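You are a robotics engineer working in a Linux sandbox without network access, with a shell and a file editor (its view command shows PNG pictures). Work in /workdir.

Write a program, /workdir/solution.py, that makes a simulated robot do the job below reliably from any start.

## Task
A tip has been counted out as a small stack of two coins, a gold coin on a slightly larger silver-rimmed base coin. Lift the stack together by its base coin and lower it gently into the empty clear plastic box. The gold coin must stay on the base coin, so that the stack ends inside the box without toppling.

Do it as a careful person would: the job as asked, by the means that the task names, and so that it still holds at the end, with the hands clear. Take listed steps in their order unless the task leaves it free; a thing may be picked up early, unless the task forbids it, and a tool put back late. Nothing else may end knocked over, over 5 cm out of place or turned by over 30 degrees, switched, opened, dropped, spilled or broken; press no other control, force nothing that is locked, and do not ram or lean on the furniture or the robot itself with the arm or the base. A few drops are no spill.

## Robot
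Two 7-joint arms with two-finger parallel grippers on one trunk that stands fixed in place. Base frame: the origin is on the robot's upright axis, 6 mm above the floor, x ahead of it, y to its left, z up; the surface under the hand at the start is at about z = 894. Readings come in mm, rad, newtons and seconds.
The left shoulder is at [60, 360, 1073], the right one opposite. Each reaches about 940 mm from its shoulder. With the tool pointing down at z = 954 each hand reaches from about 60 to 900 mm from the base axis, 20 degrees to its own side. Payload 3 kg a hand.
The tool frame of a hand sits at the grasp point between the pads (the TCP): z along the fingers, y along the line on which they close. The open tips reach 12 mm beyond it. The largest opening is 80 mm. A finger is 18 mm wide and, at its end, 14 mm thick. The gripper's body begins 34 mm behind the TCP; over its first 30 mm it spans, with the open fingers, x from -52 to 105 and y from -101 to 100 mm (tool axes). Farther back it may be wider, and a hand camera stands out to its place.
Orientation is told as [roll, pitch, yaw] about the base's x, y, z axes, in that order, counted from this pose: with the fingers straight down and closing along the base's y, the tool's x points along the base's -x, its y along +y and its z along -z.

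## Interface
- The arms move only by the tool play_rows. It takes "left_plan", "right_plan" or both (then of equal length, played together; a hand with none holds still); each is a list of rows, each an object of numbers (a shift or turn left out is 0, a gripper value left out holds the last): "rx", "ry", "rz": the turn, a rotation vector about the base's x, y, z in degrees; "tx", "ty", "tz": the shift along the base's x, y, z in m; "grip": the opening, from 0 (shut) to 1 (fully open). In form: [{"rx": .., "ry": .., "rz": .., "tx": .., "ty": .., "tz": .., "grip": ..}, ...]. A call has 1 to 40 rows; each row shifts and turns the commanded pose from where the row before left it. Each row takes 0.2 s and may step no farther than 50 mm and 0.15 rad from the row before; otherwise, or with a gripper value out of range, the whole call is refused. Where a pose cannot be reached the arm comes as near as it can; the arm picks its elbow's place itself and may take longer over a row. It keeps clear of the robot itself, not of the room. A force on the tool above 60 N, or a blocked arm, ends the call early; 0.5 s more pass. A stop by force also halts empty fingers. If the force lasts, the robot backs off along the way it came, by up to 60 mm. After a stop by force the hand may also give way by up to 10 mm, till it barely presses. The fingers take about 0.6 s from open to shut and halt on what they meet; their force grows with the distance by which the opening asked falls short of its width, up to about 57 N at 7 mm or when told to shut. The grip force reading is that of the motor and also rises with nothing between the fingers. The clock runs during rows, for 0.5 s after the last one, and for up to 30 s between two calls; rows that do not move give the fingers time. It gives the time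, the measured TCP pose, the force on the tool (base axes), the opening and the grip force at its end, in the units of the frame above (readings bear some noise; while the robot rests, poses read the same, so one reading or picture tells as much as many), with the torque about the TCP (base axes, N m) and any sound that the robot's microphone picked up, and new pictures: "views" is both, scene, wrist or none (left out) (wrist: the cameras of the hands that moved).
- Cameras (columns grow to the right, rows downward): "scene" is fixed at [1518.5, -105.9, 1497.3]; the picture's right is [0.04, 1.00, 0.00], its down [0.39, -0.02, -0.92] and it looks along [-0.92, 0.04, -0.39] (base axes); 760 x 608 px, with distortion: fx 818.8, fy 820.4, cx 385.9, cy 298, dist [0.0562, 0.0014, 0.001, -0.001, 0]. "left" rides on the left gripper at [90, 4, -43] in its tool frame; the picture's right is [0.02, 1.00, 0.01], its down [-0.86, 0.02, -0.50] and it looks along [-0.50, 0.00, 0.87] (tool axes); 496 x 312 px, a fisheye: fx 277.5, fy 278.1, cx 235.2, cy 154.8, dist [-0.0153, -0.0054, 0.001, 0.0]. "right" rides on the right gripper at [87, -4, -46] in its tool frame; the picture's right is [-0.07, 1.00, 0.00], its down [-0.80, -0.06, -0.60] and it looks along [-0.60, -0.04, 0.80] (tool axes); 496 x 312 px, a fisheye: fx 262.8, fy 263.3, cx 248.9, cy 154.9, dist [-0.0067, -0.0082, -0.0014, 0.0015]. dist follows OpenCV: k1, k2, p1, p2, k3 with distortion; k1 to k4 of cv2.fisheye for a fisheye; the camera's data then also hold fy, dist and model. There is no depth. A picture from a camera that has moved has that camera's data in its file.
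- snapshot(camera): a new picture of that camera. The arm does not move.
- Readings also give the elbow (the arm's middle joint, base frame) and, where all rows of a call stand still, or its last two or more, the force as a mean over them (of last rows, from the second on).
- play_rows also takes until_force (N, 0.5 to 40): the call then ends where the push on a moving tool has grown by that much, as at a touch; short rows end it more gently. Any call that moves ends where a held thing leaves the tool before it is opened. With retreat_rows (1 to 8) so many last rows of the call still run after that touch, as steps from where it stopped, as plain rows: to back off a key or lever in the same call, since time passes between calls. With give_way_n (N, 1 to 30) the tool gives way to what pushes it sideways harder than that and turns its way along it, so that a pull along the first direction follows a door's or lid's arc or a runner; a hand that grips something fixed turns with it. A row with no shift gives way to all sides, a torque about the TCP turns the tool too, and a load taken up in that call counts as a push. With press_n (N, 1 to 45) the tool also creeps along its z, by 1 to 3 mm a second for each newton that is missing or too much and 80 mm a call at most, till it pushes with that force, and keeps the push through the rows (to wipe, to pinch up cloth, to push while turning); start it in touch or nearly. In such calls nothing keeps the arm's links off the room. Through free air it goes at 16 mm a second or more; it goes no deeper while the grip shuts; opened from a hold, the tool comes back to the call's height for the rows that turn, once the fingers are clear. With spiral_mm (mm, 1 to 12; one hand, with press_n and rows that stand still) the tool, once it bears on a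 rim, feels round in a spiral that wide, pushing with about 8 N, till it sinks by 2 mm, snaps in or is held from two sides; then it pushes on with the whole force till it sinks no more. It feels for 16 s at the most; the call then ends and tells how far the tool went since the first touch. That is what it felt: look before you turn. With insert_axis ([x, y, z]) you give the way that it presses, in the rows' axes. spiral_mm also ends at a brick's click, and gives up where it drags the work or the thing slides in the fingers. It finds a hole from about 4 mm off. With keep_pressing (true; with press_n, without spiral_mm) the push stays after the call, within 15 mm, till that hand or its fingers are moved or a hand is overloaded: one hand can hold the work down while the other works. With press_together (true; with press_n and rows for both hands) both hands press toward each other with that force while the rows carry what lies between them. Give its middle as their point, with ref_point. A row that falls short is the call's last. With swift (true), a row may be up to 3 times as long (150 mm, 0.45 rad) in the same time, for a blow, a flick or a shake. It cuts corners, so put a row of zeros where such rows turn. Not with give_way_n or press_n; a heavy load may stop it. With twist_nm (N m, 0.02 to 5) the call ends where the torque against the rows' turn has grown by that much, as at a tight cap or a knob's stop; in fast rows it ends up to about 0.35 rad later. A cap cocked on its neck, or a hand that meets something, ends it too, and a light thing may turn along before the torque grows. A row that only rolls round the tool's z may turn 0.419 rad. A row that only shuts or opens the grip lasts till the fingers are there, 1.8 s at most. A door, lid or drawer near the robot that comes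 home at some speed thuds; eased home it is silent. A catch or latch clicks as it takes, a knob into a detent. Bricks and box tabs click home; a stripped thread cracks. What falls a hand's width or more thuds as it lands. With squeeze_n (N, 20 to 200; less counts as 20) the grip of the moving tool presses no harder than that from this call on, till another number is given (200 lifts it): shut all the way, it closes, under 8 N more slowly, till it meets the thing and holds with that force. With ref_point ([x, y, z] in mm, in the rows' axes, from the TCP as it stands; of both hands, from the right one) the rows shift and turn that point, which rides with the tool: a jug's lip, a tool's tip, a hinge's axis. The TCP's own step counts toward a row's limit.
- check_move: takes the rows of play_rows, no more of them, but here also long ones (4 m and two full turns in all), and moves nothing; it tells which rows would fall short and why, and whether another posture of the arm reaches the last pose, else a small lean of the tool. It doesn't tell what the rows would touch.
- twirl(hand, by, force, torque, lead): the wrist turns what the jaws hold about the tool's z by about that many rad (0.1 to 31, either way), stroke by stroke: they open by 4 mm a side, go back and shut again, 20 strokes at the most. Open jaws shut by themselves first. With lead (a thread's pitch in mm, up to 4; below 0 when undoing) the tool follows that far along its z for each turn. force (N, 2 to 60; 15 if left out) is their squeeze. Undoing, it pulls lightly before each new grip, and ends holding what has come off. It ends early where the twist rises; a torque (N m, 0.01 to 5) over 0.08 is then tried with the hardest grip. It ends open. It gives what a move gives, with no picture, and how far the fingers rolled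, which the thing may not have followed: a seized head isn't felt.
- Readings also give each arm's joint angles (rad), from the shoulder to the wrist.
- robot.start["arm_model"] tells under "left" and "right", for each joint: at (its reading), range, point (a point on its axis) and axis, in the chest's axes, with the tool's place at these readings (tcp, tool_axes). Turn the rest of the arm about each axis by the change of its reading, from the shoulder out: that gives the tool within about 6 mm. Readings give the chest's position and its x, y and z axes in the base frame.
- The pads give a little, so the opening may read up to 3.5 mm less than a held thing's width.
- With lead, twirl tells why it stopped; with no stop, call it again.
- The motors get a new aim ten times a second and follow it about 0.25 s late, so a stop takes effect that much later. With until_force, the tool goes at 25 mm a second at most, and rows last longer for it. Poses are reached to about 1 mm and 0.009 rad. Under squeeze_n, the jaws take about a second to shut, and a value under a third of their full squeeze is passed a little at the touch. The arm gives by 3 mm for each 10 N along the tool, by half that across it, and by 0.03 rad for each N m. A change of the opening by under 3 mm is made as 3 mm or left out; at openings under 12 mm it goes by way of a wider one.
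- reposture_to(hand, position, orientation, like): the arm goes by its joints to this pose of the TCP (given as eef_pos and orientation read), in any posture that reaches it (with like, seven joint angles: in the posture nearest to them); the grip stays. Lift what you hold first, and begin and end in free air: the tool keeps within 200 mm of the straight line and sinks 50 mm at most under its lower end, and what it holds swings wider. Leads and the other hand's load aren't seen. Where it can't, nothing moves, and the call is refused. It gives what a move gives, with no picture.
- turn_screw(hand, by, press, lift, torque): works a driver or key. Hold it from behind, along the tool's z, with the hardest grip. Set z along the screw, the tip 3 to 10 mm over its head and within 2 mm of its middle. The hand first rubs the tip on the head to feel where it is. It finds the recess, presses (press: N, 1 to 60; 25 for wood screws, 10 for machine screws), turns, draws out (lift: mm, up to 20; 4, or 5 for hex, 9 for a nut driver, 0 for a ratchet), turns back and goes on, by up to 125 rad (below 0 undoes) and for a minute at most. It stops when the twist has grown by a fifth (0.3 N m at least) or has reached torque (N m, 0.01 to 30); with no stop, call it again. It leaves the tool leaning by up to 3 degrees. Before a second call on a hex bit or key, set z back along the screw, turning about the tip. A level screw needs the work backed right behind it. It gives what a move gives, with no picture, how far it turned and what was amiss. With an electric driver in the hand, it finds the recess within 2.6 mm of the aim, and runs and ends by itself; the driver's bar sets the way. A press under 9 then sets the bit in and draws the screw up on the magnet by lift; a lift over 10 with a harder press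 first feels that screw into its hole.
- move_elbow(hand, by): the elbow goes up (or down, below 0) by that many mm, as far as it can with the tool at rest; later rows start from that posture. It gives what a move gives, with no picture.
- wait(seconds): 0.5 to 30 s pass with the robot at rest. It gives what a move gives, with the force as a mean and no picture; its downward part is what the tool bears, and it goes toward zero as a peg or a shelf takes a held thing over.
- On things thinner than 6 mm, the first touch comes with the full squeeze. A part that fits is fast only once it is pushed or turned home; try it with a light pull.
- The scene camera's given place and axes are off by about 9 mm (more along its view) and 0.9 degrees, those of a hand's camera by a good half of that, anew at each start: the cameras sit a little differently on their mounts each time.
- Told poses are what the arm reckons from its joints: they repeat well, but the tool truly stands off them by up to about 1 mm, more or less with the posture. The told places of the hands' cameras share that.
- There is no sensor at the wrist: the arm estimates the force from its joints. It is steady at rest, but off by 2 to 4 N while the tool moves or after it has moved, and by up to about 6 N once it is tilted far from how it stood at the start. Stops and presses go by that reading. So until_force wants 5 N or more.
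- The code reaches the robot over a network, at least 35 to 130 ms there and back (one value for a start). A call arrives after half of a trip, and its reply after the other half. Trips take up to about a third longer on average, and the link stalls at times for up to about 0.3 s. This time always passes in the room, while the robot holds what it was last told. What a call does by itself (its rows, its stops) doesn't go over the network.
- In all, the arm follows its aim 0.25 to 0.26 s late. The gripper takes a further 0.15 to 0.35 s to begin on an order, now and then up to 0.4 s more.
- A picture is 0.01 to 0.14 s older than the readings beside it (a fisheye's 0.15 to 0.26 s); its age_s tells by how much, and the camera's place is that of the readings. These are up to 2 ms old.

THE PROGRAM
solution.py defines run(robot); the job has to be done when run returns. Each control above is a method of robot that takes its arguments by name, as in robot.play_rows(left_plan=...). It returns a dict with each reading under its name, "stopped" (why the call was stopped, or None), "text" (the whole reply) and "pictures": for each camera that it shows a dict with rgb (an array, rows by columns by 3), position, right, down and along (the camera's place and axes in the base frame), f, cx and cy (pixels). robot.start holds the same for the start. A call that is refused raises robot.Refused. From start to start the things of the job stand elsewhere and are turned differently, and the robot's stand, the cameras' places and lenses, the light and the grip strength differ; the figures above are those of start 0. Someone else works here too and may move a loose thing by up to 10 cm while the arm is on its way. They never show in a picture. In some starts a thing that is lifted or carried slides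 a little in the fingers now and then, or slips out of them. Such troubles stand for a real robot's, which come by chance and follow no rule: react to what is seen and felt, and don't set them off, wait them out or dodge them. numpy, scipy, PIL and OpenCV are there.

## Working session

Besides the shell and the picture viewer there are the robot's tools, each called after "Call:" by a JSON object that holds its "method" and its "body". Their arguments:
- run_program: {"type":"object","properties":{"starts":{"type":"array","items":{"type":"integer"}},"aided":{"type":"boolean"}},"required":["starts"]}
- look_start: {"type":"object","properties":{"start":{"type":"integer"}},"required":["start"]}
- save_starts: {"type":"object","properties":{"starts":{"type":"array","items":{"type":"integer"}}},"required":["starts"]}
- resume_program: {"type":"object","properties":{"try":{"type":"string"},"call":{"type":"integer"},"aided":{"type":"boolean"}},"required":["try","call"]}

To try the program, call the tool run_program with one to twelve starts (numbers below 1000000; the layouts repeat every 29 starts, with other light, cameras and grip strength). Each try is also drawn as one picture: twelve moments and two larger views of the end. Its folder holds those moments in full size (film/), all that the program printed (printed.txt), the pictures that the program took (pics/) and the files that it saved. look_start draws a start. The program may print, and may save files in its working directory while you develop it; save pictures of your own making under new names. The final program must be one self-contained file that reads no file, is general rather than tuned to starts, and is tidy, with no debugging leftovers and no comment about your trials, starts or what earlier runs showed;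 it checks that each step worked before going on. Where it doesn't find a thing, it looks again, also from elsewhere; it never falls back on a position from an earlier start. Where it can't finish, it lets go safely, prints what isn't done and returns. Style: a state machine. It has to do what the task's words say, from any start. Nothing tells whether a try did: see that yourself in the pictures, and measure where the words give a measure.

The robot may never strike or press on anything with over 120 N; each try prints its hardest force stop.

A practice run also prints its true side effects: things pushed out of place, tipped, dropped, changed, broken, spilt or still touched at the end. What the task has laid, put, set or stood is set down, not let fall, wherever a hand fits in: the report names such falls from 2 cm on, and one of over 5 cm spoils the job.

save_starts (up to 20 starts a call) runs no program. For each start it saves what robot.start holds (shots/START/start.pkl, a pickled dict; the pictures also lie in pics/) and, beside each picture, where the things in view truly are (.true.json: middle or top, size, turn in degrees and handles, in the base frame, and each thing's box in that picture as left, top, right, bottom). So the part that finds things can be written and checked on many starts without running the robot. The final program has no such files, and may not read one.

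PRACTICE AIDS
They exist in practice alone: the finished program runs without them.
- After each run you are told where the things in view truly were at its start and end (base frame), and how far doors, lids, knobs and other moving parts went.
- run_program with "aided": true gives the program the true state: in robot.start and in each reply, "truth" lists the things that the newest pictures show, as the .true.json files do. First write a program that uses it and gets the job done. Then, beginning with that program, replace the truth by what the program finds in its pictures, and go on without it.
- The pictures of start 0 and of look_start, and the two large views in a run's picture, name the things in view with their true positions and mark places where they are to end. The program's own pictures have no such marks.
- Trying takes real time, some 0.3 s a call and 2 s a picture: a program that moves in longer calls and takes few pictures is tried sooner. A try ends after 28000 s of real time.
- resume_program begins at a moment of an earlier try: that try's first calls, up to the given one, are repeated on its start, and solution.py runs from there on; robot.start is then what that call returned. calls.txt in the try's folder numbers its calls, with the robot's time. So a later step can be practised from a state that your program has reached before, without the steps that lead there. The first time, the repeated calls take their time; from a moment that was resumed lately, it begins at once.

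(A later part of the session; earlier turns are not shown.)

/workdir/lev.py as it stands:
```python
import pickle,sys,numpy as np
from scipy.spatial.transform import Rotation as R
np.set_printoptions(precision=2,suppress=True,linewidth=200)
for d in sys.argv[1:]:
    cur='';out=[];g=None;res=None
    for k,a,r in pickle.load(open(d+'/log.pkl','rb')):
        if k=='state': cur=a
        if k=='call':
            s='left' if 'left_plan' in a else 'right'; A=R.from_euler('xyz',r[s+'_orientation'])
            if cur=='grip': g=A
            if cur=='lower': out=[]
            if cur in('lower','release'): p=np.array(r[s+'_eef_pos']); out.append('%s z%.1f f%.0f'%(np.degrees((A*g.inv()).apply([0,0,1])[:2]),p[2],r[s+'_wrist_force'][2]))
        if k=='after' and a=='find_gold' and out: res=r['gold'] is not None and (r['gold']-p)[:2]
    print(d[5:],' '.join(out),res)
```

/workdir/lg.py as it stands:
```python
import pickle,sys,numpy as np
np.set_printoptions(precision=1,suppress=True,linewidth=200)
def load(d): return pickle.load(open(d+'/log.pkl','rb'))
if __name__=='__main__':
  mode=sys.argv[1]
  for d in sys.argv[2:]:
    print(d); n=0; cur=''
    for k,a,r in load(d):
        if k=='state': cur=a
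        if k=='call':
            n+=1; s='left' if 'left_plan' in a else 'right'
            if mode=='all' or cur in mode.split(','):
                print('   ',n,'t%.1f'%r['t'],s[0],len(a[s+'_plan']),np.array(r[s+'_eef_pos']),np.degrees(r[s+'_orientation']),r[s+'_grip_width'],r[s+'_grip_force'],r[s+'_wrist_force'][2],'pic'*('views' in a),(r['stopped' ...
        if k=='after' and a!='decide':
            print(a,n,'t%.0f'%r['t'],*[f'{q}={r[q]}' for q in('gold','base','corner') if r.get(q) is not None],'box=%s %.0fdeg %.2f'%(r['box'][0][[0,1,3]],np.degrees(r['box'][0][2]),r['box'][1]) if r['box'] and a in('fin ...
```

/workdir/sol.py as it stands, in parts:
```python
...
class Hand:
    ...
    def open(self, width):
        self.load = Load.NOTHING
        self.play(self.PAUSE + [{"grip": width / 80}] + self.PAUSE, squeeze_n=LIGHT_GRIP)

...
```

Call:
{"method": "run_program", "body": {"starts": [134,135,136,137]}}

```text
start 134: the program ran to its end; ended at 89 s after 36 calls; force stops 0; side effects: none; picture: runs/032_start134/film.png
truly, at the start (base frame, mm): two euro coin middle [630.0, 98.0, 908.0], turned -90.0 degrees; note box middle [653.0, -55.0, 945.0], turned -162.0 degrees; fifty cent coin middle [630.0, 98.0, 911.0], turned -90.0 degrees; receipt pad middle [630.0, 98.0, 904.0], turned -90.0 degrees; equals key middle [714.0, -198.0, 921.0], slid to -0.0 (shut 0.0, open 2.0); comma key middle [714.0, -170.0, 921.0], slid to -0.0 (shut 0.0, open 2.0); plus key middle [715.0, -226.0, 921.0], slid to -0.0 (shut 0.0, open 2.0); zero key middle [713.0, -142.0, 921.0], slid to -0.0 (shut 0.0, open 2.0); three key middle [740.0, -197.0, 921.0], slid to -0.0 (shut 0.0, open 2.0); two key middle [740.0, -169.0, 921.0], slid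 to -0.0 (shut 0.0, open 2.0); minus key middle [741.0, -225.0, 921.0], slid to -0.0 (shut 0.0, open 2.0); one key middle [739.0, -141.0, 921.0], slid to -0.0 (shut 0.0, open 2.0); six key middle [766.0, -197.0, 921.0], slid to -0.0 (shut 0.0, open 2.0); five key middle [766.0, -169.0, 921.0], slid to -0.0 (shut 0.0, open 2.0); times key middle [767.0, -225.0, 921.0], slid to -0.0 (shut 0.0, open 2.0); four key middle [765.0, -141.0, 921.0], slid to -0.0 (shut 0.0, open 2.0)
truly, at the end (base frame, mm): two euro coin middle [651.0, -55.0, 905.0], turned -81.0 degrees; note box middle [653.0, -55.0, 945.0], turned -162.0 degrees; player card middle [775.0, -44.0, 949.0], turned -90.0 degrees; fifty cent coin middle [652.0, -54.0, 908.0], turned -82.0 degrees; zero key middle [713.0, -142.0, 921.0], slid to -0.0 (shut 0.0, open 2.0); player card middle [811.0, -45.0, 949.0], turned -90.0 degrees; one key middle [739.0, -141.0, 921.0], slid to -0.0 (shut 0.0, open 2.0); comma key middle [714.0, -170.0, 921.0], slid to -0.0 (shut 0.0, open 2.0); four key middle [765.0, -141.0, 921.0], slid to -0.0 (shut 0.0, open 2.0); two key middle [740.0, -169.0, 921.0], slid to -0.0 (shut 0.0, open 2.0); equals key middle [714.0, -198.0, 921.0], slid to -0.0 (shut 0.0, open 2.0); five key middle [766.0, -169.0, 921.0], slid to -0.0 (shut 0.0, open 2.0); seven key middle [791.0, -140.0, 921.0], slid to -0.0 (shut 0.0, open 2.0); player card middle [847.0, -45.0, 949.0], turned -90.0 degrees; three key middle [740.0, -197.0, 921.0], slid to -0.0 (shut 0.0, open 2.0); ok key middle [792.0, 71.0, 935.0], slid to -0.0 (shut 0.0, open 2.0)
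truly, parts that move: equals key slides from 0 (shut) to 2 (open) mm: -0 at the start, -0 to -0 on the way, -0 at the end; comma key slides from 0 (shut) to 2 (open) mm: -0 at the start, -0 to -0 on the way, -0 at the end; plus key slides from 0 (shut) to 2 (open) mm: -0 at the start, -0 to -0 on the way, -0 at the end; zero key slides from 0 (shut) to 2 (open) mm: -0 at the start, -0 to -0 on the way, -0 at the end; three key slides from 0 (shut) to 2 (open) mm: -0 at the start, -0 to -0 on the way, -0 at the end; two key slides from 0 (shut) to 2 (open) mm: -0 at the start, -0 to -0 on the way, -0 at the end; minus key slides from 0 (shut) to 2 (open) mm: -0 at the start, -0 to -0 on the way, -0 at the end; one key slides from 0 (shut) to 2 (open) mm: -0 at the start, -0 to -0 on the way, -0 at the end
Done: the coins lie stacked in the box.
SgbAGUCHLRgbF

start 135: the program ran to its end; ended at 93 s after 35 calls; force stops 0; side effects: none; picture: runs/032_start135/film.png
truly, at the start (base frame, mm): two euro coin middle [631.0, 88.0, 899.0], turned -85.0 degrees; note box middle [673.0, -156.0, 936.0], turned -155.0 degrees; plus key middle [790.0, -233.0, 911.0], slid to -0.0 (shut 0.0, open 2.0); equals key middle [788.0, -205.0, 911.0], slid to -0.0 (shut 0.0, open 2.0); comma key middle [785.0, -177.0, 911.0], slid to -0.0 (shut 0.0, open 2.0); minus key middle [816.0, -231.0, 911.0], slid to -0.0 (shut 0.0, open 2.0); three key middle [813.0, -203.0, 911.0], slid to -0.0 (shut 0.0, open 2.0); zero key middle [783.0, -149.0, 911.0], slid to -0.0 (shut 0.0, open 2.0); two key middle [811.0, -175.0, 911.0], slid to -0.0 (shut 0.0, open 2.0); times key middle [842.0, -229.0, 911.0], slid to -0.0 (shut 0.0, open 2.0); ten euro banknote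 middle [827.0, -297.0, 896.0], its own corners [[767.0, -337.0, 896.0], [894.0, -324.0, 896.0], [886.0, -257.0, 896.0], [760.0, -270.0, 896.0]], 100% lying open; one key middle [809.0, -147.0, 911.0], slid to -0.0 (shut 0.0, open 2.0); six key middle [839.0, -201.0, 911.0], slid to -0.0 (shut 0.0, open 2.0); five key middle [837.0, -173.0, 911.0], slid to -0.0 (shut 0.0, open 2.0); player card middle [746.0, -26.0, 939.0], turned -88.0 degrees; four key middle [835.0, -145.0, 911.0], slid to -0.0 (shut 0.0, open 2.0)
truly, at the end (base frame, mm): two euro coin middle [672.0, -156.0, 896.0], turned -101.0 degrees; note box middle [673.0, -156.0, 936.0], turned -155.0 degrees; fifty cent coin middle [671.0, -155.0, 898.0], turned -101.0 degrees; player card middle [746.0, -26.0, 939.0], turned -88.0 degrees; zero key middle [783.0, -149.0, 911.0], slid to -0.0 (shut 0.0, open 2.0); comma key middle [785.0, -177.0, 911.0], slid to -0.0 (shut 0.0, open 2.0); equals key middle [788.0, -205.0, 911.0], slid to -0.0 (shut 0.0, open 2.0); player card middle [782.0, -25.0, 939.0], turned -88.0 degrees; one key middle [809.0, -147.0, 911.0], slid to -0.0 (shut 0.0, open 2.0); two key middle [811.0, -175.0, 911.0], slid to -0.0 (shut 0.0, open 2.0); plus key middle [790.0, -233.0, 911.0], slid to -0.0 (shut 0.0, open 2.0); three key middle [813.0, -203.0, 911.0], slid to -0.0 (shut 0.0, open 2.0); minus key middle [816.0, -231.0, 911.0], slid to -0.0 (shut 0.0, open 2.0); four key middle [835.0, -145.0, 911.0], slid to -0.0 (shut 0.0, open 2.0); player card middle [818.0, -24.0, 939.0], turned -88.0 degrees; five key middle [837.0, -173.0, 911.0], slid to -0.0 (shut 0.0, open 2.0)
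truly, parts that move: plus key slides from 0 (shut) to 2 (open) mm: -0 at the start, -0 to -0 on the way, -0 at the end; equals key slides from 0 (shut) to 2 (open) mm: -0 at the start, -0 to -0 on the way, -0 at the end; comma key slides from 0 (shut) to 2 (open) mm: -0 at the start, -0 to -0 on the way, -0 at the end; minus key slides from 0 (shut) to 2 (open) mm: -0 at the start, -0 to -0 on the way, -0 at the end; three key slides from 0 (shut) to 2 (open) mm: -0 at the start, -0 to -0 on the way, -0 at the end; zero key slides from 0 (shut) to 2 (open) mm: -0 at the start, -0 to -0 on the way, -0 at the end; two key slides from 0 (shut) to 2 (open) mm: -0 at the start, -0 to -0 on the way, -0 at the end; times key slides from 0 (shut) to 2 (open) mm: -0 at the start, -0 to -0 on the way, -0 at the end
Done: the coins lie stacked in the box.
SgbAGUCHLRgbF

start 136: the program ran to its end; ended at 87 s after 36 calls; force stops 0; side effects: none; picture: runs/032_start136/film.png
truly, at the start (base frame, mm): two euro coin middle [645.0, 29.0, 902.0], turned -95.0 degrees; note box middle [514.0, -107.0, 939.0], turned -128.0 degrees; fifty cent coin middle [645.0, 29.0, 904.0], turned -95.0 degrees; receipt pad middle [645.0, 29.0, 898.0], turned -95.0 degrees; pay out key middle [808.0, 40.0, 928.0], slid to -0.0 (shut 0.0, open 2.0); desk pad middle [755.0, 456.0, 896.0], turned -95.0 degrees; plus five key middle [846.0, 37.0, 928.0], slid to -0.0 (shut 0.0, open 2.0); mug middle [620.0, 558.0, 939.0], turned 124.0 degrees; ok key middle [804.0, -12.0, 928.0], slid to -0.0 (shut 0.0, open 2.0); plus ten key middle [841.0, -15.0, 928.0], slid to -0.0 (shut 0.0, open 2.0)
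truly, at the end (base frame, mm): two euro coin middle [510.0, -109.0, 899.0], turned -89.0 degrees; note box middle [514.0, -107.0, 939.0], turned -128.0 degrees; fifty cent coin middle [513.0, -109.0, 901.0], turned -89.0 degrees; receipt pad middle [645.0, 29.0, 898.0], turned -95.0 degrees; player card middle [759.0, -121.0, 942.0], turned -103.0 degrees; player card middle [794.0, -128.0, 942.0], turned -103.0 degrees; zero key middle [754.0, -230.0, 914.0], slid to -0.0 (shut 0.0, open 2.0); comma key middle [752.0, -258.0, 914.0], slid to -0.0 (shut 0.0, open 2.0); one key middle [780.0, -232.0, 914.0], slid to -0.0 (shut 0.0, open 2.0); equals key middle [749.0, -286.0, 914.0], slid to -0.0 (shut 0.0, open 2.0); ok key middle [804.0, -12.0, 928.0], slid to -0.0 (shut 0.0, open 2.0); player card middle [829.0, -136.0, 942.0], turned -103.0 degrees; two key middle [778.0, -260.0, 914.0], slid to -0.0 (shut 0.0, open 2.0); plus key middle [747.0, -314.0, 914.0], slid to -0.0 (shut 0.0, open 2.0); three key middle [775.0, -288.0, 914.0], slid to -0.0 (shut 0.0, open 2.0); four key middle [806.0, -235.0, 914.0], slid to -0.0 (shut 0.0, open 2.0)
truly, parts that move: pay out key slides from 0 (shut) to 2 (open) mm: -0 at the start, -0 to -0 on the way, -0 at the end; plus five key slides from 0 (shut) to 2 (open) mm: -0 at the start, -0 to -0 on the way, -0 at the end; ok key slides from 0 (shut) to 2 (open) mm: -0 at the start, -0 to -0 on the way, -0 at the end; plus ten key slides from 0 (shut) to 2 (open) mm: -0 at the start, -0 to -0 on the way, -0 at the end; zero key slides from 0 (shut) to 2 (open) mm: -0 at the start, -0 to -0 on the way, -0 at the end; one key slides from 0 (shut) to 2 (open) mm: -0 at the start, -0 to -0 on the way, -0 at the end; comma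 key slides from 0 (shut) to 2 (open) mm: -0 at the start, -0 to -0 on the way, -0 at the end; equals key slides from 0 (shut) to 2 (open) mm: -0 at the start, -0 to -0 on the way, -0 at the end
Done: the coins lie stacked in the box.
SgbAGUCHLRgbF

start 137: the program ran to its end; ended at 82 s after 32 calls; force stops 0; side effects: none; picture: runs/032_start137/film.png
truly, at the start (base frame, mm): two euro coin middle [693.0, 90.0, 906.0], turned -90.0 degrees; note box middle [658.0, -91.0, 943.0], turned 123.0 degrees; fifty cent coin middle [693.0, 90.0, 909.0], turned -90.0 degrees; receipt pad middle [693.0, 90.0, 902.0], turned -90.0 degrees
truly, at the end (base frame, mm): two euro coin middle [657.0, -90.0, 903.0], turned -116.0 degrees; note box middle [658.0, -91.0, 943.0], turned 123.0 degrees; fifty cent coin middle [656.0, -89.0, 906.0], turned -116.0 degrees; player card middle [823.0, -35.0, 947.0], turned -97.0 degrees; player card middle [859.0, -39.0, 947.0], turned -97.0 degrees; receipt pad middle [692.0, 95.0, 902.0], turned -89.0 degrees; zero key middle [827.0, -157.0, 919.0], slid to -0.0 (shut 0.0, open 2.0); comma key middle [827.0, -185.0, 919.0], slid to -0.0 (shut 0.0, open 2.0); one key middle [853.0, -157.0, 919.0], slid to -0.0 (shut 0.0, open 2.0); equals key middle [827.0, -213.0, 919.0], slid to -0.0 (shut 0.0, open 2.0); player card middle [895.0, -44.0, 947.0], turned -97.0 degrees; two key middle [853.0, -185.0, 919.0], slid to -0.0 (shut 0.0, open 2.0); ok key middle [855.0, 65.0, 933.0], slid to -0.0 (shut 0.0, open 2.0); plus key middle [827.0, -241.0, 919.0], slid to -0.0 (shut 0.0, open 2.0); four key middle [879.0, -157.0, 919.0], slid to -0.0 (shut 0.0, open 2.0); three key middle [853.0, -213.0,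 919.0], slid to -0.0 (shut 0.0, open 2.0)
truly, parts that move: pay out key slides from 0 (shut) to 2 (open) mm: -0 at the start, -0 to -0 on the way, -0 at the end; ok key slides from 0 (shut) to 2 (open) mm: -0 at the start, -0 to -0 on the way, -0 at the end; plus five key slides from 0 (shut) to 2 (open) mm: -0 at the start, -0 to -0 on the way, -0 at the end; plus ten key slides from 0 (shut) to 2 (open) mm: -0 at the start, -0 to -0 on the way, -0 at the end; zero key slides from 0 (shut) to 2 (open) mm: -0 at the start, -0 to -0 on the way, -0 at the end; one key slides from 0 (shut) to 2 (open) mm: -0 at the start, -0 to -0 on the way, -0 at the end; comma key slides from 0 (shut) to 2 (open) mm: -0 at the start, -0 to -0 on the way, -0 at the end; equals key slides from 0 (shut) to 2 (open) mm: -0 at the start, -0 to -0 on the way, -0 at the end
Done: the coins lie stacked in the box.
SgbAGUCHLRgbF
```

```bash
cd /workdir && cp sol.py solution.py; python lev.py runs/032_*; python lg.py grip,lower,release runs/032_start134 runs/032_start136 | grep '^    ' | cut -c1-90
```

```text
032_start134 [-0.07  0.36] z955.1 f0 [ 0.36 -0.56] z955.7 f0 [0.03 0.31] z955.2 f0 [-0.41 -0.05] z955.7 f2 [ 0.25 -0.26] z955.7 f2 [-0.18  0.28] z955.2 f2 [ 0.38 -0.01] z955.4 f-0 [ 0.38 -0.01] z955.4 f-1 [0.7 0.4]
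032_start135 [0.04 0.11] z945.0 f1 [0.03 0.11] z945.0 f-0 [0.03 0.11] z945.0 f-0 [-2.01  0.22]
032_start136 [ 0.08 -0.16] z947.6 f0 [ 0.09 -0.22] z947.6 f0 [ 0.07 -0.11] z947.6 f0 [0.15 0.19] z948.0 f1 [-0.19  0.21] z947.9 f-0 [-0.3  -0.33] z947.8 f-1 [0.28 0.03] z947.9 f-0 [0.28 0.03] z947.9 f-0 [-0.52 -1.11]
032_start137 [-0.39  0.12] z952.5 f1 [0.32 0.18] z952.9 f1 [-0.11  0.02] z952.6 f0 [-0.14 -0.15] z952.8 f2 [0.21 2.37]
    16 t48.0 l 33 [630.6  96.7 919.5] [  0.    0.2 -37.9] 39.9 0.1 1.4  stopped in row 22 
    17 t50.0 l 17 [630.5  97.4 919.7] [  0.2  -0.2 -37.9] 39.9 0.1 1.2  stopped in row 6 (
    18 t51.6 l 3 [630.5  97.3 919.7] [  0.3  -0.2 -37.9] 24.1 32.4 0.7   
    22 t59.4 l 8 [652.3 -55.3 964.4] [ -0.5   0.  -28.1] 24.1 32.2 1.7 pic  
    23 t63.2 l 15 [651.7 -56.  955.1] [  0.   -0.4 -28.1] 24.1 32.6 0.5  stopped in row 15
    24 t64.4 l 3 [652.  -56.3 955.7] [  0.6   0.4 -26.6] 24.1 32.9 0.5   
    25 t65.6 l 3 [651.8 -55.9 955.2] [  0.   -0.3 -28. ] 24.1 31.8 0.5   
    26 t66.8 l 3 [651.8 -55.9 955.7] [  0.5  -0.5 -26.6] 24.1 32.1 1.9   
    27 t68.0 l 3 [651.6 -55.5 955.7] [  0.4   0.2 -27.9] 24.1 32.2 1.6   
    28 t69.3 l 3 [651.1 -55.4 955.2] [  0.1  -0.5 -26.4] 24.1 31.7 2.0   
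    29 t70.5 l 3 [651.1 -55.5 955.4] [  0.1   0.2 -28. ] 24.1 31.9 -0.1   
    30 t72.5 l 5 [651.1 -55.4 955.4] [  0.1   0.2 -28. ] 30.4 0.1 -0.9   
    16 t47.6 l 34 [643.7  28.8 912.1] [ 0.  -0.1 -0.1] 40.0 0.2 0.6  stopped in row 18 (le
    17 t49.5 l 21 [643.7  29.8 911.8] [ 0.   0.  -0.1] 40.0 0.1 0.4  stopped in row 6 (lef
    18 t51.1 l 3 [643.7  29.7 911.9] [ 0.  -0.1 -0.1] 23.4 56.1 0.6   
    22 t59.2 l 8 [ 512.7 -107.5  953.9] [-0.1 -0.1  6.2] 23.4 56.2 -0.1 pic  
    23 t62.3 l 15 [ 513.7 -107.9  947.6] [0.2 0.  6.2] 23.4 55.6 0.5  stopped in row 12 (l
    24 t63.5 l 3 [ 513.7 -107.9  947.6] [0.2 0.  7.5] 23.4 55.5 0.5   
    25 t64.7 l 3 [ 513.8 -107.9  947.6] [0.1 0.  6.1] 23.4 56.1 0.2   
    26 t65.9 l 3 [ 513.9 -107.6  948. ] [-0.2  0.1  7.3] 23.4 56.4 1.1   
    27 t67.2 l 3 [ 513.3 -107.5  947.9] [-0.2 -0.2  6. ] 23.4 55.8 -0.1   
    28 t68.4 l 3 [ 513.4 -107.5  947.8] [ 0.3 -0.4  7.3] 23.4 56.2 -0.8   
    29 t69.7 l 3 [ 512.9 -107.9  947.9] [0.  0.2 5.9] 23.4 55.5 -0.3   
    30 t71.3 l 5 [ 513.  -107.9  947.9] [0.  0.2 5.9] 29.8 0.0 -0.4   
```

```bash
cd /workdir && python - <<'E'
import pickle,numpy as np
np.set_printoptions(precision=2,suppress=True,linewidth=200)
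for d in ('134','136'):
    cur='';prev=None
    for k,a,r in pickle.load(open(f'runs/032_start{d}/log.pkl','rb')):
        if k=='state': cur=a
        if k=='call' and 'left_plan' in a:
            q=np.array(r['left_joint angles'])
            if cur=='release':
                row=a['left_plan'][0]; print('cmd',np.radians([row.get('rx',0),row.get('ry',0)])*1000,'dori',(np.array(r['left_orientation'])-o)*1000,'dq',((q-prev)*1000).round().astype(int))
            prev=q;o=np.array(r['left_orientation'])
    print()
E
```

```text
cmd [6.29 1.18] dori [11. 14. 26.] dq [ 10  10  -8 -22  -2  30  26]
cmd [-9.84 -6.26] dori [-11. -12. -25.] dq [ -9  -9   8  20   2 -25 -26]
cmd [ 5.35 -0.58] dori [ 9. -4. 24.] dq [ 7 -3 -8  2 -3 -3 29]
cmd [-0.88  7.16] dori [ -2.  12. -22.] dq [ -3   7   5 -12   0  17 -26]
cmd [-4.58 -4.37] dori [ -5. -11.  27.] dq [ -2  -9  -2  17   7 -23  23]
cmd [4.91 3.15] dori [  0.  11. -28.] dq [  0   7   4 -14  -4  21 -26]
cmd [0. 0.] dori [0. 0. 0.] dq [-2  0  0  0  2 -1  0]

cmd [-2.87 -1.32] dori [ 1.  0. 23.] dq [ 3  0 -6  0  2  0 22]
cmd [-3.84 -1.51] dori [ -2.   0. -24.] dq [ -3   0   4   0  -2   0 -22]
cmd [-1.88 -1.21] dori [-5.  2. 21.] dq [ 0 -2  0  3  7 -7 14]
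cmd [ 3.36 -2.59] dori [ -1.  -6. -23.] dq [ -2  -3   2   5  -7  -5 -18]
cmd [3.66 3.4 ] dori [ 9. -3. 22.] dq [ 9  3 -7 -5 -5  9 28]
cmd [-5.72  5.32] dori [ -5.  11. -24.] dq [-11   0   8   0  10   2 -31]
cmd [0. 0.] dori [0. 0. 0.] dq [0 0 0 0 0 0 0]
```

```bash
cd /workdir && cat src/f_hand.py && cat lev.py
```

```text
# --------------------------------------------------------------------- the arms

class Slipped(Exception):
    """A coin has left the fingers."""


class Blocked(Exception):
    """The hand did not get where it was sent."""


class Load(Enum):
    NOTHING = auto()
    GOLD = auto()
    STACK = auto()


class Hand:
    """One arm, with its tool pointing straight down, and its camera."""

    MOUNT_SPREAD = np.array([6, 6, 6, 0.012, 0.012, 0.012])
    PAUSE = [{"tx": 0.0}] * 2

    def __init__(self, robot, side):
        self.robot, self.side, self.reply = robot, side, robot.start
        self.shoulder = SHOULDERS[side]
        self.load = Load.NOTHING
        self.grip_attitude = None       # of the tool, while its load still lay flat
        self.mount = np.zeros(6)        # shared by all views of this camera
        self.calibrated = False

    def reading(self, name):
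        return np.array(self.reply[f"{self.side}_{name}"], float)

    @property
    def xy(self):
        return self.reading("eef_pos")[:2]

    @property
    def z(self):
        return self.reading("eef_pos")[2]

    @property
    def yaw(self):
        return self.reading("orientation")[2]

    @property
    def attitude(self):
        return Rotation.from_euler("xyz", self.reading("orientation"))

    @property
    def load_lean(self):
        """How far the load's upright leans along x and y."""
        return (self.attitude * self.grip_attitude.inv()).apply([0, 0, 1])[:2]

    def spare_reach(self, xy, z):
        """How much farther than this place the arm reaches."""
        arm, wrist_out, wrist_up = 706, 88, 210
        reach = np.sqrt(arm ** 2 - (z + wrist_up - self.shoulder[2]) ** 2) + wrist_out
        return reach - length(xy - self.shoulder[:2])

    def within_reach(self, xy, z):
        outward = (xy - self.shoulder[:2]) / length(xy - self.shoulder[:2])
        return xy + outward * min(self.spare_reach(xy, z) - 15, 0)

    def can_turn(self, xy, yaw):
        """Whether the last joint has the range for this turn at this place."""
        model = self.robot.start["arm_model"][self.side]
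        low, high = model["range"][-1]
        joint = np.sign(model["axis"][-1][2]) * (yaw - bearing(xy - self.shoulder[:2]))
        return (low + 0.2 < joint) & (joint < high - 0.2)

    def felt_load(self):
        """What the opening says is between the shut fingers."""
        force = self.reading("grip_force")
        radius = (self.reading("grip_width") + GIVE + GIVE_PER_NEWTON * force) / 2
        if force < 5 or not GOLD_RADIUS - 1 < radius < BASE_RADIUS + 1:
            return Load.NOTHING
        return Load.STACK if radius > GOLD_RADIUS + 0.23 else Load.GOLD

    def play(self, rows, **options):
        for first in range(0, len(rows), 40):
            plan = {f"{self.side}_plan": rows[first:first + 40]}
            self.reply = self.robot.play_rows(**plan, **options)
            if self.load not in (Load.NOTHING, self.felt_load()):
                self.load = self.felt_load()
                raise Slipped
            if self.reply["stopped"]:
                return

    def rows_through(self, legs):
        """Rows for straight legs (xy, z, yaw, mm a row), which start, bend and end softly."""
        steps, here = [], np.r_[self.xy, self.z, self.yaw]
        for xy, z, yaw, stride in legs:
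            change, here = np.r_[xy, z, yaw] - here, np.r_[xy, z, yaw]
            count = int(max(length(change[:3]) / stride, abs(change[3]) / 0.14)) + 1
            steps += [np.r_[change[:3] / 1000, np.degrees(change[3])] / count] * count
        steps = ndimage.convolve1d(np.pad(steps, ((1, 1), (0, 0))), [0.25, 0.5, 0.25], axis=0)
        rows = [dict(zip(("tx", "ty", "tz", "rz"), step)) for step in steps.tolist()]
        lean = np.degrees(turned(self.reading("orientation")[:2], self.yaw))
        rows[0]["rx"], rows[0]["ry"] = (-lean).tolist()
        return rows

    def move(self, xy, z, yaw, above=0.0, stride=40, views="none"):
        """Move through free air, first straight up if the hand is lower than `above`."""
        rise = [(self.xy, above, self.yaw, min(stride, 33))] if self.z < above - 3 else []
        settle = self.PAUSE[:1] if views != "none" else []
        self.play(self.rows_through(rise + [(xy, z, yaw, stride)]) + settle, views=views)
        if length(at_height(xy, z) - self.reading("eef_pos")) > 6 or abs(yaw - self.yaw) > 0.06:
            raise Blocked

    def sink_to(self, xy, z):
        """Go down through what should be free air. A real obstacle stops a second try too."""
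        for stride in (5, 2):
            self.play(self.rows_through([(xy, z, self.yaw, stride)]), until_force=6)
            if not self.reply["stopped"]:
                return
        raise Blocked

    def touch_down(self, xy, z, doubt):
        """Go down over xy, creeping at last, to a touch that is due within `doubt` of z.

        The force reading can feign a touch, so an early one counts only if it repeats.
        """
        last_stop = np.inf
        for _ in range(5):
            legs = [(xy, min(self.z, z + doubt), self.yaw, 5), (xy, z - doubt - 5, self.yaw, 1)]
            self.play(self.rows_through(legs), until_force=5)
            repeated, last_stop = last_stop - self.z < 0.8, self.z
            if not self.reply["stopped"] or (repeated and self.z > z + doubt + 5):
                break
            if repeated or (self.load is not Load.NOTHING and self.z < z + 1.5):
                return
        raise Blocked

    def look(self, kind=View):
        if self.reply is self.robot.start or not self.reply.get("pictures"):
            self.play(self.PAUSE, views="wrist")
        return kind(self.reply["pictures"][self.side], self.mount)

    def shut(self, force):
        self.play([{"grip": 0.0}] + self.PAUSE, squeeze_n=force)
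        self.load, self.grip_attitude = self.felt_load(), self.attitude

    def level(self):
        """Hold the load as flat as it lay.

        The arm leaves out very small turns, so each comes with a swing about the upright.
        """
        for swing in (1.5, -1.5) * 3:
            x, y = np.degrees(self.load_lean).tolist()
            self.play([{"rx": y, "ry": -x, "rz": swing}] + self.PAUSE)
            if length(self.load_lean) < 0.002:
                return

    def open(self, width):
        self.load = Load.NOTHING
        self.play(self.PAUSE + [{"grip": width / 80}] + self.PAUSE, squeeze_n=LIGHT_GRIP)

    def park(self):
        place = self.shoulder + (320, self.shoulder[1] / 3, 180)
        self.move(place[:2], place[2], 0.0)

    def locate(self, sightings, z, z_spread=8.0):
        """The coin that these sightings agree on, or None. Corrects the camera's mount."""
        prior = self.mount if self.calibrated else np.zeros(6)
        spread = self.MOUNT_SPREAD * (0.03 if self.calibrated else 1)
        place, mount, misfit = triangulate(sightings, z, z_spread, prior, spread)
        if misfit > 1.5 or abs(place[2] - z) > 25 or length(mount / self.MOUNT_SPREAD) > 5:
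            return None
        self.mount[:] = mount
        return Coin(place, sightings)
import pickle,sys,numpy as np
from scipy.spatial.transform import Rotation as R
np.set_printoptions(precision=2,suppress=True,linewidth=200)
for d in sys.argv[1:]:
    cur='';out=[];g=None;res=None
    for k,a,r in pickle.load(open(d+'/log.pkl','rb')):
        if k=='state': cur=a
        if k=='call':
            s='left' if 'left_plan' in a else 'right'; A=R.from_euler('xyz',r[s+'_orientation'])
            if cur=='grip': g=A
            if cur=='lower': out=[]
            if cur in('lower','release'): p=np.array(r[s+'_eef_pos']); out.append('%s z%.1f f%.0f'%(np.degrees((A*g.inv()).apply([0,0,1])[:2]),p[2],r[s+'_wrist_force'][2]))
        if k=='after' and a=='find_gold' and out: res=r['gold'] is not None and (r['gold']-p)[:2]
    print(d[5:],' '.join(out),res)
```

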